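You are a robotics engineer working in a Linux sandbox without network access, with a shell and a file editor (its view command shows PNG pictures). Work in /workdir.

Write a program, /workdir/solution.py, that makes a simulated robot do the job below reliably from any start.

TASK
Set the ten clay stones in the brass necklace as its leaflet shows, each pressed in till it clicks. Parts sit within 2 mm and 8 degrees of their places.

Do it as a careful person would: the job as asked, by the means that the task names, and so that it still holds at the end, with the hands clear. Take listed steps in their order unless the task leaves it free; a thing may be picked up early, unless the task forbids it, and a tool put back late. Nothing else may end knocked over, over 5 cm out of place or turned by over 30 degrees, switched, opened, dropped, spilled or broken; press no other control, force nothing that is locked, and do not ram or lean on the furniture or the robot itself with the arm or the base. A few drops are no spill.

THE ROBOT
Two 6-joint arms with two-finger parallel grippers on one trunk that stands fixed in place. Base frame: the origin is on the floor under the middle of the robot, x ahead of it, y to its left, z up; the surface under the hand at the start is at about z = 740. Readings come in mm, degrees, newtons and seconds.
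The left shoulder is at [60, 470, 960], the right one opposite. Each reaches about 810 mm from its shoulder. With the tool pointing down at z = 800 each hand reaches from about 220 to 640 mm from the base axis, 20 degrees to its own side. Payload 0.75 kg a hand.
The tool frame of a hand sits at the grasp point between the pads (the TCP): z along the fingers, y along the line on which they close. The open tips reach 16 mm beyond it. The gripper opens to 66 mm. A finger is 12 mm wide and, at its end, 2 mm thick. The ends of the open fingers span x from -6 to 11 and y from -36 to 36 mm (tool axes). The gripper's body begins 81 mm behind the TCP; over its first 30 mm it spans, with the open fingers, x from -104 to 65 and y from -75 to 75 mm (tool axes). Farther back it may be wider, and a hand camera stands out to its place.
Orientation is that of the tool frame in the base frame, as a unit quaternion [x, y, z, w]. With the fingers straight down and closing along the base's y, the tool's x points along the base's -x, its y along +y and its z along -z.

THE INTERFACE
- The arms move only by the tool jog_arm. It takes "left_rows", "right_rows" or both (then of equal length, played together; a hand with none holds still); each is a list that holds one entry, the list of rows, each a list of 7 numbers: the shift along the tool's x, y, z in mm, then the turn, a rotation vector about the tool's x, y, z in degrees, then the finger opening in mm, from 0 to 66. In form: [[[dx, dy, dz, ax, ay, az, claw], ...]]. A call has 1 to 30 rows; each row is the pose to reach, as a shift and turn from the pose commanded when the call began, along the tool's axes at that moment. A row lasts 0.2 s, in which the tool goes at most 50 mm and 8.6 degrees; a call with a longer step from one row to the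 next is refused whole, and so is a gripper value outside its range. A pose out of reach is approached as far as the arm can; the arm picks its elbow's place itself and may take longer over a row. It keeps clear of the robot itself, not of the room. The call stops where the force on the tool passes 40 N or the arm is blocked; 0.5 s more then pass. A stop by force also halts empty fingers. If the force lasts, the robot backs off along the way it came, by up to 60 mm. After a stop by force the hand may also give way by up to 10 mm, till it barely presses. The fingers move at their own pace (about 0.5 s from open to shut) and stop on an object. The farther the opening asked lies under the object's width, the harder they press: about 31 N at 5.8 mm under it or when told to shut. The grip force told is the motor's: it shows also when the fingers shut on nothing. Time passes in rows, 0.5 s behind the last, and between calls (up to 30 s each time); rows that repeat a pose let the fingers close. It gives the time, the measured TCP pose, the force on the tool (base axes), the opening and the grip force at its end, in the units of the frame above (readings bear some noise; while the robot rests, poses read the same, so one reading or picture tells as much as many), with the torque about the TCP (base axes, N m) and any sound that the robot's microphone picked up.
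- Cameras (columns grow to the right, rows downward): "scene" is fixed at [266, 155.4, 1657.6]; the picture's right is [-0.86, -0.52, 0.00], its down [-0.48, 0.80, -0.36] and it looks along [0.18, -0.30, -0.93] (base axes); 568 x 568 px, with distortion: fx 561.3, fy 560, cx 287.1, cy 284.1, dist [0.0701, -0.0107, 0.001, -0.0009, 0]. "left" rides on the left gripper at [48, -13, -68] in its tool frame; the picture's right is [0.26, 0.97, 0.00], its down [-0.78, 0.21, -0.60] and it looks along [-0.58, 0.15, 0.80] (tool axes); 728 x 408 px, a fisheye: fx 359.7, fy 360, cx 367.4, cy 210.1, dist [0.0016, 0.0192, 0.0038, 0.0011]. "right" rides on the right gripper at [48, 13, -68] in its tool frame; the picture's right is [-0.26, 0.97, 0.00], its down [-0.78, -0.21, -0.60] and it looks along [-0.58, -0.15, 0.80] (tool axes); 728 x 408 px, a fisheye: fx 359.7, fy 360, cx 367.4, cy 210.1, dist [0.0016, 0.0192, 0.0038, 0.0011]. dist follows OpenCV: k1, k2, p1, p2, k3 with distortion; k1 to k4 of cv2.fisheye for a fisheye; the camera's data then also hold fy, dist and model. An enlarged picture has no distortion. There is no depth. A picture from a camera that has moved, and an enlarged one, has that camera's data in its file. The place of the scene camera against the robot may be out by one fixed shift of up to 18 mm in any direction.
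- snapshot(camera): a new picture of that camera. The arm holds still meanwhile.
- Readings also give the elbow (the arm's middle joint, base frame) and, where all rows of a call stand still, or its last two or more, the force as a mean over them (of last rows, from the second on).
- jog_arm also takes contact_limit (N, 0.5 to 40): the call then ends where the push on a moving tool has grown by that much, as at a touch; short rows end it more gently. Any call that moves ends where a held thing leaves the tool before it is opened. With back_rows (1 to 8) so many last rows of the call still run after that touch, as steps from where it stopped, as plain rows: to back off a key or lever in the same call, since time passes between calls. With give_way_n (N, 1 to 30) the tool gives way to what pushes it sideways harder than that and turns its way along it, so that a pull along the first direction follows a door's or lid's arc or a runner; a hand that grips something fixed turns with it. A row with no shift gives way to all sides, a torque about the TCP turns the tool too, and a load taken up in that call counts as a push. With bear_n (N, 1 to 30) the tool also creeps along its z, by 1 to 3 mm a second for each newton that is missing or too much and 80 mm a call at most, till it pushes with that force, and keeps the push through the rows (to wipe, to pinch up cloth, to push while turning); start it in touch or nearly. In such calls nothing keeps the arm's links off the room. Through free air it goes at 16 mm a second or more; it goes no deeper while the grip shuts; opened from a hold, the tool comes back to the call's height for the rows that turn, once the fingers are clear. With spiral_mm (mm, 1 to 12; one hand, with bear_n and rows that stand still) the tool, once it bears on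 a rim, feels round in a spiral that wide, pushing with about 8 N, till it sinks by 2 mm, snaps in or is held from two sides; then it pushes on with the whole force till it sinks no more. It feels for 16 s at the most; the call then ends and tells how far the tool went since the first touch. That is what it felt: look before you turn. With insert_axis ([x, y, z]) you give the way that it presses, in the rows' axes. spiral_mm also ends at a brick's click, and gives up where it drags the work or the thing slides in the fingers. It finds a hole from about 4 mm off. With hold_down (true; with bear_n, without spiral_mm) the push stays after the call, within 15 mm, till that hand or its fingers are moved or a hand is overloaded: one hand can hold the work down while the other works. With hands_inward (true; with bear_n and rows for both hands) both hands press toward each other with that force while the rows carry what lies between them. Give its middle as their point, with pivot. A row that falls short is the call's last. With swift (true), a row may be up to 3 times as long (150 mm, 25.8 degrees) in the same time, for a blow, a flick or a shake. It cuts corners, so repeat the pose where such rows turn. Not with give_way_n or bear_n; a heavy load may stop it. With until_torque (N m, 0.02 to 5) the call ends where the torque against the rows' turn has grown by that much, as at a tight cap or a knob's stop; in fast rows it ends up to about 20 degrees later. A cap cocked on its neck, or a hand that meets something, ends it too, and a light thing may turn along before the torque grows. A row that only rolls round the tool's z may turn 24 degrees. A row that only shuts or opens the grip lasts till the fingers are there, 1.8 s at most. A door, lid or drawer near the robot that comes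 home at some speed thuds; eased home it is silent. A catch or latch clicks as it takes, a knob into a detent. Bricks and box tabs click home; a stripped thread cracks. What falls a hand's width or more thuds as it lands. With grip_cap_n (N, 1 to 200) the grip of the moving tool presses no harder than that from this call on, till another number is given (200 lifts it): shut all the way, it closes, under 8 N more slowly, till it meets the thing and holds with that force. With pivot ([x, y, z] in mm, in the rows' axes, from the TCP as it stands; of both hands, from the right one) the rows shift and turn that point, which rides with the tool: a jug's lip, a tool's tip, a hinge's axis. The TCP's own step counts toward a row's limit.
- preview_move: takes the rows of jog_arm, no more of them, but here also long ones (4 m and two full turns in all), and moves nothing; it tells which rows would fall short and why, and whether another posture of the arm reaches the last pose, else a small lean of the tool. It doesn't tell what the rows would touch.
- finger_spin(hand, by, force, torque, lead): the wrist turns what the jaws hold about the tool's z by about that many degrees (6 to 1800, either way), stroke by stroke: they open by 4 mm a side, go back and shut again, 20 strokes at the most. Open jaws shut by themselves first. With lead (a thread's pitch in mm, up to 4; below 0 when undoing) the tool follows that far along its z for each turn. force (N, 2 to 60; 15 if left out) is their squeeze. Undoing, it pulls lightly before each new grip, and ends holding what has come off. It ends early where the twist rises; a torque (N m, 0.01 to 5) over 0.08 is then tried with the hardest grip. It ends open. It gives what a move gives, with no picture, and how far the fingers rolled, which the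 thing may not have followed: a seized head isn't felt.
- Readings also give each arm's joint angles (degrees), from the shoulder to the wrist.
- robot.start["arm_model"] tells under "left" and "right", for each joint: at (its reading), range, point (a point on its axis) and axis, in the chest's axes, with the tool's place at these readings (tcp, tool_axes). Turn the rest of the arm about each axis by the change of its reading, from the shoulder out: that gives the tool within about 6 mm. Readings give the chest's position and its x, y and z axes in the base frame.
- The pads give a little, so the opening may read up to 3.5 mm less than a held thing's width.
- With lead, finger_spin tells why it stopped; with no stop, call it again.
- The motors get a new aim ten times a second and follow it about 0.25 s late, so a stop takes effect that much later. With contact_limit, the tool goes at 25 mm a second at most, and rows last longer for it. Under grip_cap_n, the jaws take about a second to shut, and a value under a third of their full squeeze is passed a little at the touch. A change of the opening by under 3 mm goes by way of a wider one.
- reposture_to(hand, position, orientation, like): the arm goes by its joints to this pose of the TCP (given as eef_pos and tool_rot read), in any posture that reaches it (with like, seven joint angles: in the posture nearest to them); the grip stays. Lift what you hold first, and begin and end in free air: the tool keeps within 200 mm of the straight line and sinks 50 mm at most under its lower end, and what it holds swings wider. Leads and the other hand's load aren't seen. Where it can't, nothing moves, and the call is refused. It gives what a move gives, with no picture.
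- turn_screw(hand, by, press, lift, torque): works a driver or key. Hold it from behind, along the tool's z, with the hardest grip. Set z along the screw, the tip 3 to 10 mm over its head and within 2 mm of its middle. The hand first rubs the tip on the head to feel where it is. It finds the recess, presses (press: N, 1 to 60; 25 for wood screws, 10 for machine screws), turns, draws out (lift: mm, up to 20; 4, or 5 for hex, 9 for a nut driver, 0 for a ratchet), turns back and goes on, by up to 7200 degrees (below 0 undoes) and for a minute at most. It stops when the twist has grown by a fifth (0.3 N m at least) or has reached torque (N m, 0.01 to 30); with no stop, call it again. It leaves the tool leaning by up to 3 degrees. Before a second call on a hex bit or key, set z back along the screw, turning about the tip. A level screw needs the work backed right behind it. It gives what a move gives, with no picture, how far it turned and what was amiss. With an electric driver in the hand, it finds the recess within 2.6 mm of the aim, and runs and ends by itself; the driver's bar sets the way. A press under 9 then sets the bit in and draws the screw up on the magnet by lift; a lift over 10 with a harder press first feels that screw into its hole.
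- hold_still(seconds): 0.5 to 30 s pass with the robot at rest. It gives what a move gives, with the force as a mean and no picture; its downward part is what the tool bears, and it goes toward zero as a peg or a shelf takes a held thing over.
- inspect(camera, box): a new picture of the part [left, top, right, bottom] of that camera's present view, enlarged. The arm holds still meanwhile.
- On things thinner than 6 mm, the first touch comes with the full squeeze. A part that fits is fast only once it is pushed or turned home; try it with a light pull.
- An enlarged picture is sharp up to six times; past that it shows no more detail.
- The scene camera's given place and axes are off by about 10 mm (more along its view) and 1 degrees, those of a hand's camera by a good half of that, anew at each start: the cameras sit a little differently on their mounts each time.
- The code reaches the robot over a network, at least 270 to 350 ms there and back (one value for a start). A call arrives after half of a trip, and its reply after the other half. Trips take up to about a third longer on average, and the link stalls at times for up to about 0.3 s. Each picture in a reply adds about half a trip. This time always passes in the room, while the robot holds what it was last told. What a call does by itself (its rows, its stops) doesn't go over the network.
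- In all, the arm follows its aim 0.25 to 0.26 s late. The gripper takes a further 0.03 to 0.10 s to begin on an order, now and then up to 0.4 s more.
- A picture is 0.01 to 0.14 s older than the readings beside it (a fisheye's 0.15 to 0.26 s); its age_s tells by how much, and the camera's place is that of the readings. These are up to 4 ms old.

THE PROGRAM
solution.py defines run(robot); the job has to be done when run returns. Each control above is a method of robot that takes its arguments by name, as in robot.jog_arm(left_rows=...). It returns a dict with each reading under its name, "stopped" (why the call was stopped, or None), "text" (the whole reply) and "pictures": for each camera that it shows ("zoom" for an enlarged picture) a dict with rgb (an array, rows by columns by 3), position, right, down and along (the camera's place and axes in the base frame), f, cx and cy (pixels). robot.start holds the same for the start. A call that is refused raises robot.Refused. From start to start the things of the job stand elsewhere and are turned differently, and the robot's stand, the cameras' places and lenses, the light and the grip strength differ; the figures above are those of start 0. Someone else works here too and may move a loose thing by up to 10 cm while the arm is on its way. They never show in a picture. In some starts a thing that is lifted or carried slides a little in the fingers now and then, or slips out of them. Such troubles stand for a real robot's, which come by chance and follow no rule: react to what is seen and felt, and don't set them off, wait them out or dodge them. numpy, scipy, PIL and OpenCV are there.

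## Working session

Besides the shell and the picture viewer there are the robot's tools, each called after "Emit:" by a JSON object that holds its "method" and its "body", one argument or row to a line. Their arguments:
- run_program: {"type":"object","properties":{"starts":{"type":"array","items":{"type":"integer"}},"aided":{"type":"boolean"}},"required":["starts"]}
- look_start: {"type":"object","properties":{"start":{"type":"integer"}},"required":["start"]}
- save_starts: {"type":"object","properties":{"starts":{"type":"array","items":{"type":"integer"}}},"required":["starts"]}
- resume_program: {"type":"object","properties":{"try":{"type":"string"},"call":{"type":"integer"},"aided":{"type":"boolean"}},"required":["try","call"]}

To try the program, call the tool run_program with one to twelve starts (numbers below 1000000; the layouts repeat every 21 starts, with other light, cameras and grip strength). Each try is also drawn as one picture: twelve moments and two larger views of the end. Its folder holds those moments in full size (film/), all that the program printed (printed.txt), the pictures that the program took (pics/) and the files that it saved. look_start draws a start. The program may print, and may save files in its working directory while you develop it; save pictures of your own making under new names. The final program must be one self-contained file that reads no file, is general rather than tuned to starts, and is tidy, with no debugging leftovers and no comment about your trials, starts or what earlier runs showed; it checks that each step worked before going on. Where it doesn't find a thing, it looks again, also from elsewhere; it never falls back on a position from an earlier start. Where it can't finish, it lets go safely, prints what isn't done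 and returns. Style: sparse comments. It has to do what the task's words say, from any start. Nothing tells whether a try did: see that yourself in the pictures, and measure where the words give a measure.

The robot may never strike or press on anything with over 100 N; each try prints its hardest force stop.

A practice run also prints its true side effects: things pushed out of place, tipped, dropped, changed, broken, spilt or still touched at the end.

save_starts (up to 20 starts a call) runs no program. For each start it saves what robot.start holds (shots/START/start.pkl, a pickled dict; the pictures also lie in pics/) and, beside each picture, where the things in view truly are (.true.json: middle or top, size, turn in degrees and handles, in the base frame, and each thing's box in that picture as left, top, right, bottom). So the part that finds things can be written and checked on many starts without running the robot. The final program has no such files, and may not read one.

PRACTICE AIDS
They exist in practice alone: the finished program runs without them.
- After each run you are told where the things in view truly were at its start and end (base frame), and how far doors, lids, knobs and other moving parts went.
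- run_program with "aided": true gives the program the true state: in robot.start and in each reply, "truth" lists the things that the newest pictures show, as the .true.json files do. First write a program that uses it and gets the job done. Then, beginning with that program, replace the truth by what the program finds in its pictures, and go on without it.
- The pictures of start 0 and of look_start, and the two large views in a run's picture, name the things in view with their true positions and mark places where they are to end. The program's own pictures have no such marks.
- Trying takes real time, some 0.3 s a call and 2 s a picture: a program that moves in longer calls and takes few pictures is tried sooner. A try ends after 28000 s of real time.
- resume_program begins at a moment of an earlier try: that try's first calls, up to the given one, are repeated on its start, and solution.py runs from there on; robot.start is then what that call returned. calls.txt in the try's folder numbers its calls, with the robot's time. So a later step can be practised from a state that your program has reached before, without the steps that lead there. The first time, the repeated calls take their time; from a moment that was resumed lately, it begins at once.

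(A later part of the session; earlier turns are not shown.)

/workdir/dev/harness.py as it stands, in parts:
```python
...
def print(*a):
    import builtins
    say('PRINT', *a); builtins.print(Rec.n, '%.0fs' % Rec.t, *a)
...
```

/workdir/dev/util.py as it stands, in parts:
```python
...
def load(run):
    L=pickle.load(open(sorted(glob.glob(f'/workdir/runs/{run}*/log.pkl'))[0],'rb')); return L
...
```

View /workdir/start0/pics/000_scene.png

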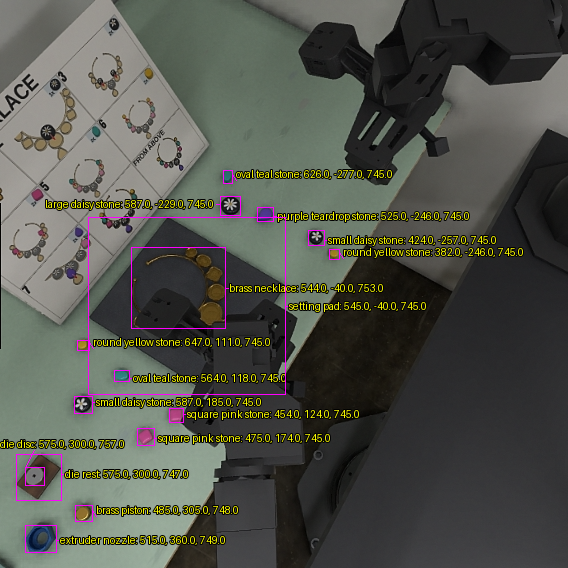

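```bash
cd /workdir && cat dev/t32.py; cp -r parts parts_v1; cat runs/013_start13/said.txt | sed 's/np.float64(\([^)]*\))/\1/g; s/array(//g' | cut -c1-200 | head -120
```

```text
from util import *
import lib
C=pickle.load(open('close.pkl','rb'))
K={k.name:k for k in KINDS}
def mk(c):
    v=View.__new__(View); v.rgb=c['rgb'].astype('f4'); v.clear=c['clear']; v.centre=c['centre']; v.focal=c['focal']; return v
class E2(Edges):
    mu=1; lam=1; low=.12
    def find(self, pose, reach):
        view = self.view
        points, ahead, outside = self.shape(pose)
        at = view.project(apply(pose, points))
        along = unit(view.project(apply(pose, ahead)) - at)
        across = along[:, ::-1] * (1, -1)
        across *= np.sign(((view.project(apply(pose, outside)) - at) * across).sum(1))[:, None]
        step = max(0.5, reach / 30)
        offsets = np.arange(-reach - 2 * step, reach + 2.1 * step, step)
        lines = at[:, None] + offsets[:, None] * across[:, None]
        profile = sum(view.sample(self.image, lines + k * along[:, None]) for k in (-1.5, 0, 1.5)) / 3
        clear = view.sample(self.mask, lines, cv2.INTER_NEAREST) > 0
        s = (profile[:, :-2] - profile[:, 2:]) / (2 * step)
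        slope = self.resp(s,profile)
        left, mid, right = slope[:, :-2], slope[:, 1:-1], slope[:, 2:]
        offsets = offsets[2:-2]
        peaks = mid * ((mid >= left) & (mid >= right) & clear[:, :-4] & clear[:, 4:])
        best = np.arange(len(at)), np.argmax(peaks * np.exp(-0.5 * (offsets / reach) ** 2), axis=1)
        bend = np.minimum(left[best] - 2 * mid[best] + right[best], -1e-9)
        offset = offsets[best[1]] + step * np.clip(0.5 * (left[best] - right[best]) / bend, -1, 1)
        visible = clear[:, clear.shape[1] // 2]
        found = visible & (peaks[best] > self.faintest)
        return points[found], (at + offset[:, None] * across)[found], across[found], visible.sum()
def variant(name):
    def f(v,k,behind):
        e=stone_edges(v,k,v.clear,behind)
        if name=='old': return e
        e.__class__=E2; e.image=np.sqrt(v.rgb+10); t=k.tints[0 if behind is None else -1]
        mu,low,gam=name[:3]; T=k.tints if len(name)<4 else t[None]
        e.image=(v.rgb+10)**gam
        def N(s,p): return s*0.5/gam*(p.mean((1,2),keepdims=True))**((0.5-gam)/gam)
        if mu=='max':
            e.resp=lambda s,p:(s@k.tints.T).max(-1)
        elif mu=='norm': e.resp=lambda s,p:norm(N(s,p),axis=-1)
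        else: e.resp=lambda s,p:np.maximum((N(s,p)@T.T).max(-1),0)+mu*norm(N(s,p),axis=-1)
        e.faintest=low; return e
    return f
def run(name,show=False):
    f=variant(name); rows=[]; last=None; nh=0
    for c in C:
        v=mk(c); k=K[c['kind']]; g=c['guess']
        if c['t']=='pick':
            if c['behind'] is not None: last=None; continue
            cov,reach=spread(3,3,1,.3,.3,4),3
        elif c['t']=='held':
            nh+=1
            if last is None or nh>3: continue
            ih=c['mount']@last; a=apply(ih,lift(k.outline,5))[:,1]; g=inv(c['mount'])@frame((0,-(a.min()+a.max())/2,0))@ih
            cov,reach=spread(.8,.8,.6,1,1,2),1.5
        else: cov,reach=spread(.5,.5,1.2,2,2,2),1.5
        reaches=np.maximum(np.geomspace(reach,.45,4)*v.focal/g[2,3],2)
        F=Fit([f(v,k,c['behind'])],g,cov,reaches)
        pitch=np.degrees(np.arcsin((c['camera']@inv(c['mount']))[2,0]))
        if c['t']=='pick': last=F.pose; nh=0; d=(c['camera']@F.pose)[2,3]-740; rows.append(('pick',k.name,F.share,F.matched,d,0,0,pitch,c['run'],c['c']))
        elif c['t']=='held':
            d=(c['camera']@F.pose-c['camera']@g)[:3,3]; rows.append(('held',k.name,F.share,F.matched,d[2],norm(d[:2]),norm(F.change[3:5]),pitch,c['run'],c['c']))
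        else: rows.append(('snapped' if (c['run'],c['c']>300) in(('013_start11',True),('013_start12',True)) and c['c'] not in(386,404,412,302) else 'seated',k.name,F.share,F.matched,F.change[2],norm(F.change[:2]),norm(F.change[3:5]),pitch,c['run'],c['c']))
    print('==',name)
    for t in('pick','held','seated'):
        s=''
        for k in KINDS[2:]:
            R=np.array([r[2:8] for r in rows if r[0]==t and r[1]==k.name],float)
            s+=f' | {k.name[:4]} sh {R[:,0].min():.2f}/{np.percentile(R[:,0],10):.2f} z {R[:,2].mean():+.2f}±{R[:,2].std():.2f}'+(f' xy {np.sqrt((R[:,3]**2).mean()):.2f} t{np.sqrt((R[:,4]**2).mean()):.1f}' if t!='pick' else '         ')
        print(t[:4],s)
    print('snapped',[(r[1][:2],round(float(r[4])+.5,1),round(float(r[2]),2)) for r in rows if r[0]=='snapped'])
    return rows
if __name__=='__main__':
    for n in ['old',(1,.22,.5),(1,.22,1),(1,.22,2),(.5,.15,1),('norm',.12,1),('norm',.12,2)]: run(n)
8 14s necklace left (548, 1.0) [450. -50.   0.]
10 18s necklace left (573, 0.94) [492.71 -43.73  -0.02]
12 23s necklace left (520, 0.94) [494.   -42.16   0.72]
14 29s stones [('small', 598.7, 113.9, 739.6, 10.3, 0.0), ('pink ', 432.1, 166.6, 739.4, 9.7, 0.0), ('teal ', 539.0, 147.4, 739.4, -34.2, 0.1), ('yello', 498.3, 218.5, 740.0, -0.3, 0.0)]
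16 33s stones [('small', 597.9, 112.8, 740.0, 10.8, 0.0), ('teal ', 537.2, 146.3, 739.4, -40.7, 0.0), ('yello', 497.5, 217.5, 740.0, -2.5, 0.1), ('purpl', 629.4, 231.8, 739.4, -82.4, 0.0)]
24 49s necklace right (638, 0.99) [491.23 -42.34  -0.19]
26 53s necklace right (536, 0.95) [493.73 -45.28  -0.15]
29 60s necklace right (581, 0.89) [492.28 -45.79  -0.17]
31 66s stones [('large', 317.2, -173.5, 739.4, -4.4, 0.2), ('pink ', 439.1, -223.2, 739.4, 14.4, 0.1), ('teal ', 347.7, -270.5, 739.4, 116.0, 0.2)]
33 70s stones []
33 70s hop large daisy 0 right cost 0.6 63 4 90 0
35 74s stones [('large', 318.1, -173.3, 739.4, -4.4, 0.1)]
37 76s pick 179 0.93 [ 0.57  0.38 -1.18 -0.02 -0.14  0.05] miss [ 1.11  0.13 -1.02 -0.01  0.03 -0.06] h 1.1
39 77s pick 178 0.93 [ 0.64  0.01 -1.38 -0.02 -0.14  0.04] miss [ 1.19  0.09 -0.15 -0.03  0.12 -0.06] h 0.2
40 80s width 32.2 33.99870538418182
43 86s held (174, 0.91, [ 0.1 , -0.09, -1.05, -0.12,  0.06,  0.18]))
43 86s rel [ 0.31 -0.39 22.83 -0.3   0.01 -0.13] neck 157 0.84 [ 1.67 -0.01  0.06  0.15  0.18  0.02]
45 88s held (173, 0.9, [ 0.13,  0.11, -0.22,  0.08, -0.19,  0.  ]))
45 88s rel [-1.47  1.51  6.78  0.43  0.67  0.51] neck 136 0.85 [ 0.37 -0.05  0.09  0.24 -0.07 -0.14]
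47 90s held (173, 0.9, [ 0.12,  0.1 , -0.21,  0.09, -0.17,  0.01]))
47 90s rel [-0.92  1.06  5.37  0.18  0.58  0.09] neck 137 0.86 [ 0.08 -0.18  0.3   0.23  0.04 -0.1 ]
49 92s held (173, 0.9, [ 0.12,  0.1 , -0.2 ,  0.09, -0.17,  0.01]))
49 92s rel [ 0.74 -0.4   8.22  0.06  0.51  0.07] neck 144 0.86 [ 0.04 -0.09  0.09  0.22  0.02 -0.09]
51 93s held (173, 0.9, [ 0.13,  0.1 , -0.22,  0.08, -0.16,  0.03]))
51 93s rel [-0.71  0.08  2.57 -0.06  0.5   0.56] neck 138 0.88 [ 0.58  0.87  0.05  0.18  0.05 -0.53]
54 96s seated (167, 0.87, [ 0.06,  0.13,  0.55, -0.41, -0.1 ,  0.58])) neck 200 0.86 [ 0.56  0.85  0.45  0.3   0.06 -0.45]
57 101s    !! snap None 
57 101s press 8 [9.9, 11.1, 15.9] [-1.57  0.4  -0.19]
58 102s SET 0 ['snap']
61 109s stones [('small', 599.9, 109.3, 739.7, 11.3, 0.0), ('pink ', 433.0, 162.9, 739.4, 9.8, 0.1), ('yello', 499.3, 213.8, 740.1, -2.1, 0.0), ('purpl', 628.8, 226.2, 741.5, -77.3, 0.1)]
65 121s stones [('small', 597.5, 108.5, 739.9, 10.3, 0.0), ('teal ', 537.0, 142.4, 739.4, -42.1, 0.0), ('yello', 497.9, 213.9, 739.9, -1.8, 0.1), ('purpl', 629.8, 227.2, 739.4, -83.1, 0.0)]
67 125s stones [('pink ', 433.0, 164.3, 739.4, 10.5, 0.1), ('teal ', 539.6, 144.6, 739.4, -38.2, 0.2), ('yello', 321.1, -50.9, 740.0, -0.4, 0.0)]
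69 129s stones [('small', 597.8, 109.1, 739.9, 10.5, 0.0)]
71 133s stones [('small', 598.6, 110.0, 739.8, 10.4, 0.0), ('teal ', 538.4, 144.5, 739.4, -40.8, 0.1), ('yello', 320.7, -51.1, 740.0, -1.6, 0.0)]
73 138s stones [('pink ', 432.9, 163.6, 739.4, 8.8, 0.1), ('teal ', 538.4, 145.2, 740.0, -52.2, 0.0)]
75 142s stones [('small', 597.5, 108.2, 739.9, 10.4, 0.0), ('teal ', 537.0, 142.2, 739.4, -42.6, 0.0), ('purpl', 629.8, 227.0, 739.4, -82.7, 0.0)]
77 145s stones [('small', 598.2, 108.8, 739.7, 10.4, 0.0), ('pink ', 432.1, 162.7, 739.4, 9.7, 0.1), ('teal ', 538.2, 142.7, 739.4, -39.7, 0.1), ('yello', 498.6, 214.1, 740.0, 0.2, 0.0)]
79 149s stones [('pink ', 432.3, 162.6, 739.4, 9.8, 0.1), ('teal ', 538.7, 142.6, 739.4, -33.6, 0.1), ('yello', 498.8, 214.1, 740.0, -0.1, 0.0)]
81 154s stones [('teal ', 537.0, 141.4, 739.4, -43.8, 0.1), ('yello', 498.0, 212.8, 739.7, -2.6, 0.0), ('purpl', 629.9, 226.0, 739.4, -82.0, 0.1)]
83 158s stones [('pink ', 431.8, 161.9, 739.4, 9.8, 0.1), ('yello', 498.3, 213.3, 740.1, -0.9, 0.0), ('purpl', 630.5, 226.4, 739.4, -81.4, 0.1)]
86 164s stones [('pink ', 441.9, -221.7, 739.4, 14.5, 0.1), ('teal ', 350.2, -269.4, 739.4, 118.4, 0.2)]
88 168s stones []
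90 172s stones [('small', 317.0, -104.9, 739.4, -29.2, 0.1), ('pink ', 442.9, -221.9, 739.4, 13.4, 0.0), ('teal ', 351.0, -269.4, 739.4, 118.9, 0.1), ('yello', 320.4, -51.5, 740.1, -3.2, 0.1)]
90 172s hop small daisy 2 right cost 0.0 72 0 0 2
92 176s stones [('small', 317.2, -105.0, 739.4, -28.9, 0.1)]
94 178s pick 107 0.89 [ 0.31  0.12 -1.15 -0.03 -0.14 -0.01] miss [-2.51 -0.24 -2.21  0.05 -0.35 -0.18] h 2.2
96 179s pick 105 0.88 [ 0.18  0.48 -0.95 -0.02 -0.17  0.03] miss [ 0.35 -0.2   0.64  0.04  0.38 -0.12] h -0.6
97 182s width 23.6 24.999048076604282
99 185s held (100, 0.83, [ 0.18,  0.64, -0.66, -0.27, -0.33, -0.  ]))
99 185s rel [ 0.16 -0.03 21.1  -0.29 -0.03  0.06] neck 168 0.89 [-0.38  0.15 -0.07 -0.04 -0.19  0.15]
101 187s held (102, 0.85, [ 0.23,  0.22, -0.35,  0.08, -0.45, -0.07]))
101 187s rel [-0.6  -0.37  7.25 -0.47  0.31 -0.27] neck 103 0.89 [-0.24  0.15  0.11 -0.1  -0.11  0.04]
103 189s held (100, 0.83, [ 0.21,  0.21, -0.34,  0.05, -0.35, -0.09]))
103 189s rel [ 0.06  0.07  3.68  0.05 -0.28  0.05] neck 83 0.79 [ 1.02  1.04 -0.42 -0.06 -0.05  0.24]
106 192s seated (106, 0.88, [ 0.13, -0.  ,  0.53, -0.23, -0.32, -0.09])) neck 232 0.92 [ 1.06  0.83  0.88 -0.02 -0.22  0.11]
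109 197s    !! snap None 
109 197s press 8 [-4.3, -3.7, -0.8] [-0.76 -0.58  0.44]
110 198s SET 2 ['snap']
110 198s hop small daisy 1 left cost 3.2 342 -24 288 1
114 210s stones [('small', 597.9, 108.3, 740.4, 10.5, 0.0)]
116 212s pick 101 0.84 [-0.28  0.08  0.15 -0.03  0.01 -0.02] miss [-1.99 -3.42 -2.72  0.06 -0.42  0.21] h 3.3
118 214s pick 101 0.84 [-0.11  0.02 -0.03 -0.14 -0.02  0.12] miss [-0.36  0.53  0.89 -1.02 -0.34 -0.21] h -0.7
119 216s width 23.8 24.999048076604282
122 222s held (96, 0.85, [ 0.34,  0.15,  0.3 ,  0.07, -0.77, -0.33]))
122 222s rel [ 2.18 -0.45 28.17  0.64 -1.   -0.14] neck 263 0.94 [ 1.    0.    0.2  -0.25 -0.06 -0.3 ]
124 224s held (95, 0.84, [ 0.05, -0.01, -0.05,  0.01,  0.01, -0.03]))
124 224s rel [-0.5   0.32 10.51  0.74 -0.36  0.29] neck 209 0.92 [ 0.09 -0.03  0.29 -0.04 -0.14  0.03]
126 226s held (95, 0.84, [ 0.08, -0.02, -0.03,  0.01, -0.18, -0.13]))
126 226s rel [-1.05 -0.93  5.42  0.31 -0.17  0.37] neck 176 0.93 [-0.15  0.07  0.19  0.04 -0.11 -0.  ]
128 228s held (98, 0.87, [ 0.07, -0.03,  0.01, -0.04, -0.33, -0.18]))
128 228s rel [-0.76 -0.41  6.42  0.42 -0.11  0.22] neck 179 0.91 [ 0.14  0.    0.32  0.   -0.09 -0.01]
130 230s held (96, 0.85, [ 0.1 , -0.02,  0.  ,  0.03, -0.43, -0.1 ]))
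130 230s rel [ 0.58  0.35  3.06  0.48 -0.49  0.12] neck 165 0.91 [ 0.02 -0.18  0.35  0.03 -0.16  0.07]
133 233s seated (113, 0.94, [-0.21, -0.07,  1.25,  0.7 ,  0.09,  1.19])) neck 332 0.95 [-0.67  0.    0.39 -0.08  0.02  0.16]
136 238s    !! snap None 
136 238s press 8 [6.2, -7.2, 2.7] [0.5  0.31 1.96]
137 239s SET 1 ['snap']
137 239s hop pink square 3 left cost 2.4 270 20 180 3
139 242s stones [('pink ', 432.9, 163.4, 739.6, 9.6, 0.1), ('yello', 499.8, 215.3, 740.9, -4.7, 0.1)]
141 244s pick 108 0.9 [ 0.   -0.08  0.94  0.05  0.01  0.02] miss [-0.4   0.25  1.01  0.17  0.08 -0.03] h -1.1
143 246s pick 111 0.92 [ 0.18 -0.33  1.21  0.04  0.02  0.08] miss [-0.64 -0.6   2.7  -0.11  0.24 -0.06] h -2.8
145 248s pick 117 0.98 [-0.13 -0.01  1.07  0.03  0.02  0.05] miss [-0.44 -0.32 -0.46 -0.13  0.5   0.04] h 0.3
146 250s width 17.9 18.999683961432627
149 259s held (51, 0.98, [0.07, 0.08, 0.21, 0.03, 0.04, 0.31]))
149 259s rel [ 1.27 -1.28 21.76  0.01 -0.24 -0.05] neck 286 0.92 [ 0.36 -1.46  0.84  0.25 -0.1   0.23]
151 261s held (51, 0.98, [ 0.02, -0.01,  0.03, -0.11,  0.02, -0.11]))
151 261s rel [ 1.37 -1.22  7.52  0.02 -0.19 -0.2 ] neck 229 0.9 [0.02 0.04 0.34 0.04 0.04 0.01]
153 262s held (51, 0.98, [ 0.03, -0.02,  0.04, -0.23,  0.01, -0.09]))
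153 262s rel [ 0.92 -0.57  5.26  0.34 -0.17  0.11] neck 222 0.89 [0.06 0.13 0.37 0.07 0.02 0.01]
155 264s held (51, 0.98, [ 0.01, -0.  ,  0.12, -0.25,  0.03, -0.21]))
155 264s rel [ 0.45 -0.25  6.23  0.19 -0.3  -0.25] neck 223 0.91 [-0.06  0.35  0.33 -0.    0.05  0.36]
157 266s held (48, 0.94, [ 0.07, -0.11, -0.12, -0.43,  0.04,  0.2 ]))
157 266s rel [ 0.14 -0.35  2.91  0.16 -0.31 -0.2 ] neck 209 0.9 [-0.17  0.33  0.22  0.04  0.05  0.37]
160 270s seated (120, 1.0, [ 0.  , -0.07,  1.92, -1.06,  0.11, -0.17])) neck 255 0.9 [-0.05  0.22 -0.02  0.05  0.07  0.41]
162 273s    !! snap None 
163 274s press 8 [3.4, -3.5, 14.1] [ 1.23 -1.98  1.11]
164 276s SET 3 ['snap']
164 276s hop pink square 4 right cost 0.1 0 0 90 4
168 288s stones [('pink ', 442.8, -222.7, 739.4, 14.1, 0.1)]
170 290s pick 120 1.0 [-0.04 -0.17  0.29  0.07 -0.01  0.04] miss [-0.63  2.11  0.53  0.07  0.19  0.07] h -0.5
171 291s width 18.1 18.999683961432623
173 296s held (68, 0.99, [-0.45,  0.02,  0.29,  0.23, -0.42,  0.9 ]))
173 296s rel [-2.61 -0.98 20.2   0.53 -0.07  0.84] neck 109 0.92 [-0.69  0.42 -0.25 -0.09 -0.07  0.16]
175 298s held (68, 0.99, [-0.07,  0.06,  0.14,  0.08, -0.06,  0.05]))
175 298s rel [-0.88  0.56  8.75  0.96 -0.39  0.  ] neck 81 0.88 [ 0.17  0.21 -0.44 -0.02 -0.05  0.04]
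177 300s held (68, 0.99, [-0.06,  0.08,  0.14,  0.2 , -0.16,  0.15]))
177 300s rel [-1.1   0.98  7.31  1.01 -0.3  -0.06] neck 74 0.89 [-0.12  0.21 -0.62 -0.01 -0.01  0.05]
179 301s held (68, 1.0, [ 0.01,  0.04,  0.03,  0.35, -0.22,  0.43]))
179 301s rel [ 0.22  0.66  4.18  0.72 -0.8  -0.12] neck 77 0.93 [ 0.04  0.06 -0.61 -0.02  0.01  0.04]
182 305s seated (107, 0.89, [ 0.18, -0.02,  1.  ,  2.11, -2.85,  0.44])) neck 221 0.9 [ 0.05 -0.12  0.71 -0.07 -0.1  -0.04]
185 309s    !! snap None 
185 309s press 8 [13.4, 11.7, 1.8] [-1.57  0.01  0.47]
186 310s SET 4 ['snap']
186 310s hop teal oval 6 right cost 1.6 180 -8 180 6
189 319s stones [('teal ', 350.9, -270.5, 739.4, 117.2, 0.0)]
191 321s pick 120 1.0 [-0.31 -0.03 -0.06 -0.1  -0.06  0.2 ] miss [-0.41 -0.18 -2.47  0.15 -0.01  0.38] h 2.5
193 322s pick 120 1.0 [-0.15 -0.24 -0.27 -0.14 -0.07  0.18] miss [-0.52 -0.16 -0.41  0.33 -0.1   0.11] h 0.5
194 324s width 14.5 15.9987411579815
196 329s held (76, 1.0, [ 0.55,  0.  , -1.42,  0.18, -0.58,  2.5 ]))
196 329s rel [ 3.85 -1.3  16.95  0.49 -1.38  2.46] neck 132 0.88 [-0.3  -0.35  0.43 -0.14 -0.01 -0.08]
```

```bash
cd /workdir/dev && cat > t36.py <<'E'
from util import *
rows=[]
for d in sorted(glob.glob('/workdir/runs/01[23]_*')):
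    run=d.split('/')[-1]; L=load(run); i=0; R={'left':[], 'right':[]}
    for n,k,r in L:
        if n not in('note','start'): i+=1; last=r
        if n=='note' and k=='follow':
            side,start,path,aim,joints,head,slack,free=r
            moved=abs(path-start).max(0)>0.025
            if free: R[side].append((aim-joints,head,moved,joints-path[-1],slack))
    for s in R:
        if not R[s]: continue
        lag=np.array([x[0] for x in R[s]]); h=np.array([x[1] for x in R[s]]); m=np.array([x[2] for x in R[s]]); miss=np.array([x[3] for x in R[s]])
        out=''
        for j in range(6):
            for hh in(0,1):
                v=lag[(h[:,j]==hh)&m[:,j],j]
                out+=' %5.2f..%5.2f'%(np.percentile(v,5),np.percentile(v,95)) if len(v) else ' '*13
            out+=' |'
        print(run[4:].ljust(8),s[0],out, 'miss rms',np.sqrt((miss**2).mean(0)))
E
python3 t36.py
```

```text
start1   l  -0.29.. 0.01 -0.81.. 0.16 | -2.10..-1.16  0.52.. 1.32 | -0.67.. 0.24 -0.41.. 0.75 | -0.36.. 0.83  0.06.. 1.36 | -0.63.. 0.34 -0.23.. 0.38 | -0.70..-0.06 -1.28.. 0.31 | miss rms [0.24 0.35 0.48 0.42 0.33 0.48]
start1   r  -0.39.. 0.03  0.03.. 0.38 | -2.48..-1.92 -0.16.. 0.72 | -0.63.. 0.38 -0.08.. 0.68 | -0.22.. 0.56  0.14.. 0.76 | -0.74..-0.03 -0.43.. 0.33 | -0.64.. 0.02 -0.38.. 0.28 | miss rms [0.12 0.3  0.28 0.26 0.28 0.25]
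start16  l  -0.32..-0.09 -0.62.. 0.22 | -2.06..-1.16  0.52.. 1.19 | -0.52.. 0.56 -0.45.. 0.59 |  0.02.. 1.56  0.33.. 1.44 | -0.85.. 0.26 -0.52.. 0.50 | -0.96..-0.04 -1.45.. 0.04 | miss rms [0.23 0.36 0.56 0.46 0.5  0.56]
start16  r  -0.25.. 0.09  0.06.. 0.39 | -3.38..-2.16 -0.84.. 0.62 | -0.41.. 0.91  0.01.. 1.56 | -0.05.. 0.89  0.18.. 1.24 | -1.04.. 0.07 -0.73.. 0.25 | -0.65..-0.00 -0.34.. 0.18 | miss rms [0.09 0.35 0.47 0.34 0.38 0.21]
start19  l  -0.18..-0.02 -0.11.. 0.10 |               0.60.. 1.38 |              -0.02.. 0.91 |  0.09.. 0.59 -0.03.. 1.24 | -0.33.. 0.25              | -0.16..-0.16 -0.62.. 0.31 | miss rms [0.17 0.55 0.49 0.52 0.28 0.49]
start19  r  -0.57.. 0.15 -0.29.. 0.44 | -1.76..-1.32  0.10.. 0.65 | -0.76.. 0.04 -0.05.. 0.80 | -0.33.. 0.09 -0.14.. 0.45 | -0.56.. 0.34 -0.33.. 0.40 | -0.40.. 0.03 -0.24.. 0.50 | miss rms [0.3  0.26 0.39 0.16 0.34 0.27]
start25  l  -0.23..-0.03 -0.30.. 0.22 | -2.12..-1.44  0.35.. 1.10 | -0.86.. 0.41 -0.40.. 1.04 |  0.14.. 1.27  0.22.. 1.31 | -0.68.. 0.21 -0.36.. 0.53 | -0.81..-0.02 -1.15.. 0.20 | miss rms [0.2  0.33 0.59 0.37 0.41 0.51]
start25  r  -0.27..-0.05 -0.07.. 0.24 | -3.19..-1.62 -0.27.. 0.86 | -0.40.. 1.10 -0.40.. 0.90 |  0.11.. 0.82 -0.07.. 0.83 | -1.10..-0.17 -0.89.. 0.07 | -0.67.. 0.02 -0.23.. 0.24 | miss rms [0.1  0.48 0.51 0.29 0.38 0.23]
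start5   l  -0.25.. 0.04 -0.61.. 0.20 | -2.25..-1.17  0.58.. 1.39 | -1.12.. 0.75 -0.55.. 0.53 | -0.23.. 0.80 -0.01.. 1.63 | -0.74.. 0.47 -0.78.. 0.66 | -1.11.. 0.11 -1.43.. 0.47 | miss rms [0.25 0.37 0.55 0.53 0.45 0.54]
start5   r  -0.36.. 0.09 -0.01.. 0.43 | -2.76..-2.06 -0.29.. 0.69 | -0.55.. 0.37 -0.20.. 0.78 |  0.07.. 0.66  0.07.. 0.93 | -0.88.. 0.04 -0.67.. 0.52 | -0.72..-0.00 -0.36.. 0.38 | miss rms [0.13 0.33 0.4  0.24 0.4  0.3 ]
start9   l  -0.23..-0.01 -0.66.. 0.21 | -2.26..-1.23  0.69.. 1.33 | -0.91.. 0.42 -0.59.. 0.52 | -0.17.. 0.62  0.18.. 1.45 | -0.63.. 0.40 -0.45.. 0.57 | -0.99.. 0.18 -1.25.. 0.39 | miss rms [0.24 0.33 0.49 0.42 0.37 0.48]
start9   r  -0.50..-0.04 -0.01.. 0.28 | -3.04..-1.99  0.07.. 0.79 | -0.14.. 1.07 -0.22.. 0.87 | -0.19.. 0.79 -0.06.. 1.10 | -0.86.. 0.05 -0.57.. 0.24 | -0.81.. 0.11 -0.55.. 0.25 | miss rms [0.11 0.33 0.43 0.35 0.34 0.32]
start0   l  -0.13.. 0.10 -0.16.. 0.32 | -2.80..-1.68 -0.03.. 0.87 | -0.98.. 0.87 -0.43.. 0.99 | -0.13.. 1.22  0.03.. 1.04 | -1.14.. 0.19 -0.89.. 0.30 | -0.66.. 0.34 -0.78.. 0.41 | miss rms [0.12 0.31 0.52 0.41 0.45 0.41]
start0   r  -0.36.. 0.05  0.02.. 0.26 | -2.87..-2.15  0.03.. 0.94 | -0.79.. 0.72 -0.36.. 0.72 | -0.72.. 0.23 -0.34.. 0.35 | -1.13.. 0.15 -0.74.. 0.38 | -0.34.. 0.43 -0.04.. 0.62 | miss rms [0.1  0.32 0.47 0.3  0.42 0.31]
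start10  l  -0.29..-0.03 -0.59.. 0.22 | -1.91..-1.05  0.30.. 1.35 | -0.92..-0.03 -0.65.. 0.81 | -0.11.. 0.85 -0.18.. 1.24 | -0.77.. 0.54 -0.07.. 0.85 | -0.73.. 0.31 -0.79.. 0.45 | miss rms [0.19 0.35 0.45 0.42 0.42 0.48]
start10  r  -0.34.. 0.01 -0.12.. 0.40 | -3.10..-2.15 -0.30.. 0.85 | -0.31.. 1.08 -0.23.. 0.93 | -0.38.. 0.43 -0.33.. 0.70 | -0.74.. 0.35 -0.60.. 0.35 | -0.59.. 0.16 -0.19.. 0.22 | miss rms [0.13 0.33 0.46 0.29 0.34 0.25]
start11  l  -0.19.. 0.01 -0.37.. 0.29 | -2.43..-1.76  0.39.. 1.26 | -0.28.. 0.87 -0.08.. 0.74 | -0.19.. 1.21 -0.09.. 1.27 | -0.85.. 0.26 -0.85.. 0.14 | -0.69.. 0.16 -1.14.. 0.31 | miss rms [0.2  0.37 0.66 0.51 0.48 0.5 ]
start11  r  -0.23.. 0.10  0.09.. 0.30 | -3.02..-2.14 -0.22.. 0.61 | -0.67.. 0.17 -0.38.. 0.50 |  0.22.. 0.77  0.42.. 1.09 | -0.73.. 0.03 -0.44.. 0.27 | -0.65.. 0.03 -0.33.. 0.26 | miss rms [0.09 0.27 0.3  0.19 0.28 0.22]
start12  l  -0.17.. 0.20 -0.78.. 0.25 | -2.35..-1.16  0.44.. 1.57 | -1.27.. 0.64 -0.89.. 0.38 | -0.38.. 1.48 -0.07.. 1.20 | -0.80.. 0.45 -0.49.. 0.70 | -0.64.. 0.27 -1.40.. 0.33 | miss rms [0.26 0.4  0.57 0.51 0.48 0.58]
start12  r  -0.46.. 0.04  0.01.. 0.34 | -3.01..-1.88 -0.16.. 0.98 | -0.54.. 1.05 -0.19.. 0.89 | -0.10.. 0.57  0.28.. 0.81 | -0.85.. 0.04 -0.88.. 0.25 | -0.69..-0.01 -0.45.. 0.19 | miss rms [0.16 0.42 0.47 0.25 0.38 0.25]
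start13  l  -0.49.. 0.21 -0.65.. 0.25 | -2.03..14.93  0.64..10.34 | -35.16.. 0.06 -2.54.. 1.16 | -1.86.. 1.34 -0.54.. 2.39 | -1.17.. 0.64 -0.29..15.88 | -3.71.. 0.19 -1.71.. 7.12 | miss rms [0.34 2.26 4.63 0.66 2.22 1.42]
start13  r  -0.26.. 0.20 -0.01.. 0.35 | -3.26..-1.72 -0.33.. 1.07 | -0.17.. 1.44 -0.07.. 1.23 | -0.22.. 0.27 -0.39.. 0.66 | -1.14..-0.20 -1.09.. 0.05 | -0.54.. 0.36 -0.20.. 0.37 | miss rms [0.13 0.55 0.65 0.31 0.43 0.28]
start14  l  -0.26..-0.06 -0.22.. 0.19 | -2.72..-1.99  0.23.. 0.97 | -0.60.. 0.63 -0.58.. 0.57 | -0.15.. 1.23  0.11.. 1.13 | -0.85.. 0.15 -0.77.. 0.09 | -0.61.. 0.13 -1.04.. 0.44 | miss rms [0.13 0.37 0.7  0.4  0.44 0.43]
start14  r  -0.21.. 0.25  0.03.. 0.19 | -2.77..-1.78  0.15.. 0.85 | -0.23.. 0.58 -0.06.. 1.34 | -0.92..-0.26 -0.82.. 0.19 | -1.00..-0.05 -0.43.. 0.11 | -0.24.. 0.65 -0.05.. 0.90 | miss rms [0.11 0.34 0.42 0.29 0.34 0.35]
start19  l  -0.27.. 0.04 -0.73.. 0.28 | -1.94..-1.78  0.57.. 1.40 | -0.59.. 0.42 -0.39.. 0.61 | -0.15.. 0.96 -0.15.. 1.17 | -0.48.. 0.64 -0.53.. 0.48 | -0.95..-0.13 -1.11.. 0.34 | miss rms [0.3  0.36 0.43 0.48 0.44 0.55]
start19  r  -0.43.. 0.19  0.03.. 0.41 | -2.66..-0.34  0.09.. 2.94 | -0.94.. 1.97 -0.32.. 2.10 | -0.43.. 0.52  0.19.. 0.75 | -4.12.. 0.20 -3.96.. 0.86 | -0.57.. 0.16 -0.22.. 0.78 | miss rms [0.15 0.38 0.54 0.31 0.57 0.34]
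start2   l  -0.31.. 0.05 -0.41.. 0.29 | -2.84..-1.94  0.06.. 0.89 | -0.19.. 1.46 -0.15.. 1.28 | -0.15.. 1.35  0.01.. 1.44 | -0.76.. 0.24 -1.08.. 0.17 | -1.26..-0.10 -1.32.. 0.27 | miss rms [0.19 0.36 0.71 0.5  0.46 0.52]
start2   r  -0.47.. 0.07 -0.02.. 0.36 | -2.60..-1.95 -0.10.. 0.87 | -0.42.. 0.46 -0.23.. 1.03 | -0.04.. 0.95  0.37.. 1.25 | -0.98.. 0.08 -0.48.. 0.34 | -0.66.. 0.10 -0.63.. 0.29 | miss rms [0.12 0.33 0.41 0.35 0.37 0.31]
start3   l  -0.31..-0.04 -0.58.. 0.23 | -1.91..-1.38  0.64.. 1.15 | -0.61.. 0.12 -0.37.. 0.37 | -0.17.. 0.81  0.15.. 1.47 | -0.41.. 0.21 -0.23.. 0.52 | -0.88.. 0.06 -1.37.. 0.32 | miss rms [0.18 0.27 0.4  0.4  0.32 0.49]
start3   r  -0.28.. 0.04  0.05.. 0.32 | -2.99..-2.43 -0.25.. 0.67 | -0.54.. 0.26 -0.09.. 0.78 |  0.02.. 0.57  0.14.. 0.75 | -0.74..-0.05 -0.47.. 0.18 | -0.53.. 0.10 -0.42.. 0.34 | miss rms [0.08 0.36 0.25 0.23 0.27 0.21]
start6   l  -0.33..-0.12 -0.42.. 0.18 | -2.17..-1.73  0.58.. 1.11 | -0.43.. 0.25 -0.24.. 0.58 |  0.27.. 1.00  0.23.. 1.60 | -0.64.. 0.12 -0.37.. 0.46 | -0.81..-0.16 -1.39.. 0.05 | miss rms [0.18 0.28 0.34 0.5  0.33 0.51]
start6   r  -0.16.. 0.12  0.02.. 0.30 | -2.98..-2.11 -0.27.. 0.64 | -0.43.. 0.36 -0.10.. 0.70 |  0.05.. 0.63  0.29.. 0.77 | -0.73..-0.05 -0.61.. 0.15 | -0.65.. 0.03 -0.35.. 0.19 | miss rms [0.08 0.32 0.26 0.2  0.28 0.22]
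start7   l  -0.31..-0.03 -0.75.. 0.29 | -2.17..-1.87  0.25.. 1.08 | -0.56.. 0.23 -0.34.. 1.06 | -0.33.. 1.15  0.06.. 1.18 | -0.78.. 0.37 -0.60.. 0.35 | -0.48.. 0.09 -1.08.. 0.37 | miss rms [0.26 0.35 0.53 0.44 0.42 0.49]
start7   r  -0.22.. 0.29  0.04.. 0.26 | -2.58..-1.73 -0.11.. 0.92 | -0.78.. 0.45 -0.01.. 1.20 | -0.69.. 0.39 -0.58.. 0.56 | -1.02..-0.07 -0.77.. 0.10 | -0.39.. 0.45 -0.25.. 0.78 | miss rms [0.1  0.33 0.48 0.39 0.38 0.33]
start8   l  -0.28..-0.07 -0.40.. 0.17 | -1.97..-1.50  0.75.. 1.44 | -0.97..-0.04 -1.02.. 0.13 |  0.17.. 0.84  0.27.. 1.63 | -0.17.. 0.56  0.01.. 0.62 | -0.94..-0.04 -1.27.. 0.16 | miss rms [0.18 0.5  0.71 0.49 0.38 0.53]
start8   r  -0.40.. 0.07 -0.07.. 0.35 | -2.47..-1.51 -0.05.. 0.74 | -0.63.. 0.08 -0.35.. 0.78 |  0.01.. 1.09  0.61.. 1.21 | -0.67.. 0.22 -0.42.. 0.40 | -0.87.. 0.25 -0.69.. 0.10 | miss rms [0.14 0.31 0.38 0.3  0.31 0.35]
```

```bash
cd /workdir && cat runs/013_start13/said.txt | sed 's/np.float64(\([^)]*\))/\1/g; s/array(//g' | cut -c1-170 | tail -n +120 | grep -v held
```

```text
196 329s rel [ 3.85 -1.3  16.95  0.49 -1.38  2.46] neck 132 0.88 [-0.3  -0.35  0.43 -0.14 -0.01 -0.08]
198 331s rel [ 0.23 -0.66  6.9   0.53 -0.53 -0.07] neck 102 0.72 [ 0.1  -0.16 -0.   -0.09 -0.05  0.03]
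200 332s rel [-0.99 -1.73  5.21  0.22 -0.27  0.11] neck 111 0.8 [ 0.23  0.02 -0.33 -0.14 -0.09 -0.1 ]
201 334s    !! snap None 
202 334s SLID
202 334s rel [-0.29  0.    1.46 -1.23  0.29  1.21] neck 114 0.87 [ 0.01 -0.34  0.32 -0.11  0.05  0.08]
205 338s seated (120, 1.0, [ 0.01, -0.1 ,  0.28, -0.9 ,  0.09,  0.34])) neck 156 0.9 [ 0.31 -0.29  0.53 -0.04 -0.13 -0.01]
208 342s press 8 [6.5, 5.1, 13.6] [ 0.95  1.12 -0.19]
209 344s SET 6 ['snap']
209 344s hop teal oval 5 left cost 4.8 0 -20 0 5
213 355s stones [('teal ', 538.3, 141.4, 739.4, -41.7, 0.1)]
215 357s pick 116 0.97 [-0.48 -0.06  0.89 -0.04  0.03 -0.34] miss [-3.12 -1.83 -1.43 -0.14 -0.14  0.17] h 2.4
217 358s pick 116 0.97 [-0.64 -0.13  1.06 -0.05  0.03 -0.48] miss [-1.34 -0.23  0.13 -0.7   0.26 -0.27] h 0.3
218 360s width 14.5 15.9987411579815
220 365s rel [-1.44  1.98 23.65  0.61 -0.8   0.29] neck 143 0.91 [ 0.11 -0.9   0.86 -0.02  0.07 -0.06]
222 367s rel [ 0.78  0.33 10.45  0.31 -1.34  0.53] neck 131 0.86 [-0.31  0.06  0.4   0.02  0.05 -0.17]
224 368s rel [-1.31 -2.39  7.47 -0.74 -0.21 -0.28] neck 153 0.85 [-0.37 -0.05  0.76  0.02  0.03 -0.15]
226 370s rel [ 0.75  0.36  7.56 -0.32 -0.52  0.04] neck 131 0.81 [-0.05  0.03  0.48  0.05 -0.01 -0.1 ]
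228 372s rel [ 0.1  -0.38  2.81 -0.4  -0.08 -0.24] neck 142 0.83 [-0.23 -0.01  0.32  0.07  0.03 -0.2 ]
231 376s seated (120, 1.0, [-0.13,  0.09,  1.5 , -0.4 , -0.14, -0.39])) neck 157 0.95 [ 0.13 -0.33  0.7   0.    0.09 -0.07]
233 379s    !! snap None 
234 381s press 8 [-6.3, 8.8, 12.2] [-0.03  1.08  0.81]
235 382s SET 5 ['snap']
235 382s hop yellow round 7 left cost 3.1 36 -24 297 7
237 386s stones [('yello', 500.4, 211.9, 740.6, -1.1, 0.1)]
239 388s pick 120 1.0 [-0.2  -0.17  0.16  0.15 -0.17 -2.13] miss [-0.86  0.04 -1.35 -0.98  0.04 -1.81] h 1.6
241 390s pick 116 0.97 [-0.37 -0.03  0.2   0.14 -0.16 -1.24] miss [ 0.39 -1.64  1.06 -0.44  0.09  0.65] h -1.1
243 391s pick 118 0.98 [-0.48 -0.13  0.18  0.16 -0.18 -0.  ] miss [ 0.37 -0.11  1.09 -0.41  0.07  1.15] h -1.1
244 393s width 13.7 14.99942884596257
246 398s rel [-1.46  1.77 24.68  0.09 -0.21 -0.14] neck 154 0.81 [-0.11  0.12 -0.1   0.1  -0.01  0.27]
248 400s rel [-1.33 -0.45  6.61  0.03  0.07 -0.25] neck 136 0.79 [ 0.13 -0.13  0.96 -0.2   0.26  0.08]
250 402s rel [ 0.04 -0.42  6.45  0.01 -0.11 -0.21] neck 137 0.78 [-0.22  0.29  0.62 -0.17  0.26 -0.  ]
252 404s rel [ 0.48  0.23  3.1   0.13 -0.41  0.42] neck 131 0.78 [-0.12  0.09  0.97 -0.21  0.28 -0.22]
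255 408s seated (113, 0.94, [ 0.28, -0.13,  1.07,  0.56,  0.03,  0.12])) neck 135 0.81 [ 0.15 -0.3   0.51 -0.02 -0.16 -0.17]
257 411s    !! snap None 
258 412s press 8 [-9.6, 10.7, 13.2] [ 2.27 -0.54  0.92]
259 414s SET 7 ['snap']
259 414s hop yellow round 8 right cost 0.4 90 -8 297 8
263 425s stones [('yello', 321.5, -53.8, 739.6, -0.5, 0.0)]
265 427s pick 120 1.0 [ 0.15  0.14 -0.25  0.04 -0.04 -0.11] miss [-2.77  0.04 -1.8   0.29 -0.12 -0.08] h 2.2
267 429s pick 120 1.0 [-0.04  0.09 -0.35  0.05 -0.    0.84] miss [ 0.44 -2.06 -0.61  0.69  0.61  1.06] h 0.5
268 430s width 13.4 14.99942884596257
270 435s rel [-0.47 -1.91 21.53 -0.35  0.79  0.06] neck 133 0.92 [-0.8   0.69 -0.08 -0.2  -0.05  0.16]
272 437s rel [-0.1   1.87 13.09  0.46  0.93  0.13] neck 111 0.85 [-0.35 -0.02 -0.17 -0.24 -0.01  0.05]
274 438s rel [-0.7   1.09 10.39  0.36  1.14  0.01] neck 115 0.84 [-0.05 -0.08 -0.1  -0.21 -0.01  0.09]
276 440s rel [ 0.06 -0.47  6.63 -0.2   0.98  0.52] neck 118 0.86 [-0.14 -0.36 -0.3  -0.18 -0.04 -0.02]
278 442s rel [ 0.45 -0.22  2.97 -0.25  0.84  0.1 ] neck 103 0.77 [ 0.27  0.07  0.2  -0.16 -0.   -0.01]
281 445s seated (120, 1.0, [-0.16,  0.03,  1.32,  0.98,  0.55,  0.13])) neck 146 0.89 [ 0.42  0.01  0.69 -0.21 -0.17 -0.1 ]
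283 448s    !! snap None 
284 450s press 8 [-2.4, -2.6, 16.5] [-0.61 -0.65 -0.74]
285 451s SET 8 ['snap']
285 451s hop purple teardrop 9 left cost 9.3 189 20 0 9
290 466s stones [('purpl', 631.1, 224.8, 739.9, -83.1, 0.1)]
292 468s pick 120 1.0 [ 0.15  0.59  0.7  -0.04 -0.01  0.16] miss [  7.1   -4.13 -11.97   1.01   0.5   -0.2 ] h 13.7
294 470s pick 120 1.0 [-0.01  0.05  0.7  -0.08 -0.04  0.19] miss [  5.64  -4.23 -11.2    0.55  -0.1    0.12] h 12.5
296 472s pick 120 1.0 [-0.06  0.22  0.52 -0.07 -0.03  0.21] miss [  5.11  -2.95 -10.78   0.13  -0.24   0.1 ] h 11.9
298 473s pick 120 1.0 [-0.02  0.39  0.04 -0.07 -0.02  0.2 ] miss [  5.61  -3.36 -10.8    0.28  -0.1    0.07] h 12.1
300 475s pick 120 1.0 [-0.03  0.41  0.01 -0.09 -0.04  0.19] miss [  5.76  -3.64 -10.87   0.31  -0.02   0.01] h 12.2
301 477s    !! None stopped in row 2 (left hand): the force on the tool passed its limit at 40 N (the readings are from after the stop); the commanded pose is now the mea
left_eef_pos: [634.0, 238.7, 770.7]
left_tool_rot: [0.789, -0.592, 0.138, 0.092]
left_wrist_force: [10.7, -3.4, 2.3]
left_wrist_torque: [0.55, 0.24, 0.09]
left_gripper_width: 40.8
left_grip_force: 0.1
left_joint angles: [17.1, 61.5, 0.0, 46.3, 17.4, 61.7, 116.4]
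left_elbow: [339.7, 382.4, 1051.4]
right_eef_pos: [304.5, -417.0, 903.0]
right_tool_rot: [-0.149, 0.988, 0.028, 0.03]
right
301 477s PRINT Trying again: the left arm was stopped (stopped in row 2 (left hand): the force on the tool passed its limit at 40 N (the readings are from after the stop)
302 478s hop purple teardrop 9 left cost 10.1 18 -28 0 9
306 490s stones [('purpl', 631.3, 224.5, 740.1, -82.9, 0.1)]
308 492s pick 100 0.83 [-0.2  -0.06  0.16 -0.01 -0.07 -0.01] miss [ 2.18 -0.19  2.32  0.23  0.23  0.03] h -3.1
310 493s pick 105 0.88 [-0.47 -0.17  0.35 -0.   -0.04 -0.03] miss [ 0.66 -0.06  1.66  0.59  0.37  0.37] h -1.8
312 495s pick 111 0.92 [-0.71 -0.22  0.24 -0.   -0.04  0.07] miss [ 1.12 -0.77  1.7   0.86  0.55  0.46] h -2.0
314 497s pick 108 0.9 [-0.53 -0.17  0.33  0.   -0.04  0.  ] miss [ 0.98  0.6   0.93  0.5   0.91 -0.04] h -1.3
315 498s width 21.6 22.999124230475942
318 507s rel [ 0.77  2.46 22.17  0.96 -0.4   0.18] neck 348 0.96 [ 0.13  0.8  -0.06  0.01 -0.33 -0.03]
320 509s rel [ 0.48  0.89  7.98  0.82 -0.17  0.25] neck 253 0.91 [ 0.12  0.33  0.07  0.01 -0.26 -0.04]
322 511s rel [ 0.8  -0.12  6.85  0.63 -0.3   0.29] neck 240 0.86 [-0.01  0.35  0.04  0.01 -0.12 -0.02]
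323 513s    !! snap None 
324 513s SLID
324 513s rel [-1.4  -1.56  3.84 -3.22  3.18  3.16] neck 206 0.87 [ 0.73 -0.04 -0.22 -0.03 -0.19  0.16]
326 514s SLID
326 514s rel [-1.26 -1.39  4.31  0.66 -1.23 -0.2 ] neck 191 0.8 [ 1.06 -0.35 -0.06  0.04 -0.1   0.37]
328 516s rel [-1.16 -1.41  4.16 -0.45 -1.41 -0.94] neck 196 0.8 [ 2.78 -2.38 -0.27 -0.07 -0.01  1.19]
330 518s rel [-1.18 -1.29  4.3  -1.34 -1.16 -1.91] neck 193 0.79 [ 4.17 -2.98  0.05 -0.07 -0.    2.26]
332 520s rel [ 1.9  -4.13 26.6  -1.91 -3.44 -3.2 ] neck 407 0.9 [ 4.71 -3.67  0.21 -0.33 -0.07  3.02]
334 522s SLID
334 522s rel [-1.97  2.02  5.74 -1.06 -1.28 -2.83] neck 217 0.85 [ 0.79 -0.31 -0.02 -0.03 -0.08 -0.01]
336 524s rel [-2.15  2.71  6.89 -1.1  -1.15 -2.27] neck 240 0.86 [ 0.57 -0.1  -0.17  0.01 -0.06  0.02]
338 526s rel [-3.04  4.25  6.35 -1.23 -0.86 -1.1 ] neck 244 0.86 [ 0.26  0.02 -0.14 -0.01 -0.09 -0.01]
340 528s rel [-2.95  4.53  5.66 -1.21 -1.08 -1.05] neck 245 0.89 [ 0.23 -0.08  0.04  0.03 -0.11  0.02]
342 530s rel [-2.97  4.62  5.77 -1.23 -1.1  -0.89] neck 244 0.91 [ 0.22  0.05  0.07  0.01 -0.15 -0.01]
344 532s rel [-3.36  6.26  5.52 -1.05 -1.1  -0.52] neck 233 0.89 [ 0.24 -0.06 -0.22  0.03 -0.02 -0.08]
346 534s rel [-5.62 10.52  5.3  -1.04 -0.79 -1.16] neck 214 0.88 [ 0.06 -0.29  0.18  0.07  0.02 -0.18]
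348 536s rel [-8.   14.91  5.26 -1.   -0.53 -0.77] neck 168 0.86 [-0.18 -0.43 -0.12  0.07  0.   -0.23]
349 538s PRINT Trying again: the purple teardrop stone did not enter its setting.
352 543s SLID
352 543s down [ 55.81 -16.84  31.24   1.    -2.27   2.43]
354 544s SLID
354 544s down [-8.42  6.72  1.39  2.91  2.34  5.49]
356 548s hop purple teardrop 9 left cost 2.9 342 -20 0 9
358 551s stones [('purpl', 623.5, 232.4, 740.0, 3.0, 0.1)]
358 551s hop purple teardrop 9 left cost 2.9 342 -20 0 9
360 554s stones [('purpl', 623.5, 231.8, 740.1, 3.0, 0.1)]
362 556s pick 120 1.0 [-0.07  0.48  0.43 -0.   -0.16  0.12] miss [-1.83 -0.57 -3.91  0.37 -0.27  0.57] h 4.3
364 558s pick 120 1.0 [-0.11  0.45  0.51 -0.   -0.2   0.2 ] miss [ 0.23 -0.56 -1.31  0.21 -0.04  0.1 ] h 1.1
365 559s width 21.1 22.999124230475942
367 564s rel [-2.11 12.46 23.54  0.58 -1.7   1.01] neck 121 0.93 [ 0.05 -0.56 -0.16 -0.2   0.08 -0.11]
369 566s rel [-0.97  6.5   6.25  0.37 -1.73  0.76] neck 90 0.94 [-0.29  0.11  0.06 -0.06  0.14 -0.12]
371 568s rel [-2.6  -0.66  7.96 -0.35 -0.62 -0.21] neck 112 0.96 [ 0.16 -0.08  0.14 -0.21  0.02 -0.09]
373 569s rel [ 1.07 -3.49  8.76 -1.24 -0.56 -0.69] neck 122 0.93 [-0.06 -0.07 -0.08 -0.26  0.03 -0.06]
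375 571s rel [ 0.9   1.63  7.73 -0.14 -0.37  0.04] neck 114 0.93 [ 0.07 -0.1   0.12 -0.24  0.02  0.  ]
377 573s rel [-0.02  0.56  7.58 -0.32 -0.13 -0.2 ] neck 115 0.94 [-0.01 -0.06 -0.11 -0.22  0.03 -0.03]
379 575s rel [ 0.36 -0.24  3.05 -0.73 -0.14 -0.45] neck 103 0.98 [ 0.26 -0.21  0.19  0.    0.02  0.11]
382 579s seated (120, 1.0, [-0.04,  0.1 ,  2.04,  0.27, -0.33, -0.86])) neck 355 0.93 [ 0.16 -0.53 -0.23 -0.25  0.    0.2 ]
384 582s    !! snap None 
385 584s press 8 [0.7, -2.3, 17.4] [ 0.73 -0.75  1.56]
386 585s SET 9 ['snap', 'snap']
388 589s necklace left (898, 0.94) [495.46 -50.19   2.81]
388 589s review 0 (192, 1.0, [0.01, 0.12, 0.14, 0.06, 0.37, 0.04]))
388 589s review 1 (120, 1.0, [-0.03,  0.08,  0.03,  0.34, -0.1 , -0.45]))
388 589s review 2 (120, 1.0, [-0.19, -0.01, -0.05,  0.06, -0.33,  0.39]))
388 589s review 3 (120, 1.0, [-0.19,  0.28,  0.46,  0.55, -0.05, -0.12]))
388 589s review 4 (110, 0.99, [-0.07, -0.18,  0.29,  0.43, -0.05, -0.33]))
388 589s review 5 (120, 1.0, [ 0.15,  0.02,  0.15,  0.32,  0.32, -0.69]))
388 589s review 6 (120, 1.0, [ 0.23, -0.5 , -0.04, -0.19,  0.2 , -0.16]))
388 589s review 7 (107, 0.89, [-0.92,  0.34,  0.81, -0.12, -0.35, -0.02]))
388 589s review 8 (90, 0.75, [-0.85,  1.01,  0.63, -0.44, -0.3 ,  0.05]))
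388 589s review 9 (120, 1.0, [-0.04,  0.12,  0.33,  0.42, -0.24, -0.21]))
390 597s PRINT All ten stones are set.
```

```bash
cd /workdir/dev && cat > t37.py <<'E'
from util import *
import re,collections
C=collections.Counter(); ex={}
for d in sorted(glob.glob('/workdir/runs/01[23]_*')):
    run=d.split('/')[-1]; L=load(run); i=0
    for n,k,r in L:
        if n not in('note','start'):
            i+=1
            for l in r['text'].split('\n'):
                if re.match(r'(left|right)_|chest|time_s',l): continue
                key=n+': '+re.sub(r'-?[\d.]+','#',l)[:400]; C[key]+=1; ex.setdefault(key,[]).append((run,i,l))
for k,c in C.most_common(): print(c,k,[e[:2] for e in ex[k][:4]])
print(L[-2][2].keys() if L[-2][0]!='note' else L[-3][2].keys())
E
python3 t37.py
```

```text
2113 inspect: # times; it has an f, cx and cy of its own [('012_start1', 4), ('012_start1', 6), ('012_start1', 8), ('012_start1', 10)]
2108 jog_arm: right joints allow a turn about the tool's z of: [#, #] [('012_start1', 1), ('012_start1', 19), ('012_start1', 20), ('012_start1', 22)]
1576 jog_arm: left joints allow a turn about the tool's z of: [#, #] [('012_start1', 2), ('012_start1', 3), ('012_start1', 5), ('012_start1', 7)]
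161 jog_arm: heard: snap [('012_start1', 61), ('012_start1', 83), ('012_start1', 117), ('012_start1', 155)]
54 jog_arm: stops so far: #, the hardest at # N [('013_start13', 301), ('013_start13', 302), ('013_start13', 303), ('013_start13', 304)]
6 jog_arm: right hand out of reach, approached as far as the arm can: row # (row #: the arm would meet the robot's body; short by # mm and # degrees) [('013_start19', 186), ('013_start19', 189), ('013_start19', 192), ('013_start19', 195)]
5 jog_arm: heard: pop [('013_start11', 294), ('013_start11', 370), ('013_start11', 396), ('013_start12', 398)]
1 jog_arm: stopped in row # (left hand): the force on the tool passed its limit at # N (the readings are from after the stop); the commanded pose is now the measured one [('013_start13', 301)]
1 jog_arm: left hand out of reach, approached as far as the arm can: row # (row #: joint # at its end (# is at the shoulder); short by # mm and # degrees) [('013_start13', 351)]
dict_keys(['stopped', 'text', 'time_s', 'left_eef_pos', 'left_tool_rot', 'left_wrist_force', 'left_wrist_torque', 'left_gripper_width', 'left_grip_force', 'left_joint angles', 'left_elbow', 'right_eef_pos', 'right_tool_rot', 'right_wrist_force', 'right_wrist_torque', 'right_gripper_width', 'right_grip_force', 'right_joint angles', 'right_elbow', "right joints allow a turn about the tool's z of", 'chest position', 'chest axes', 'pictures'])
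```

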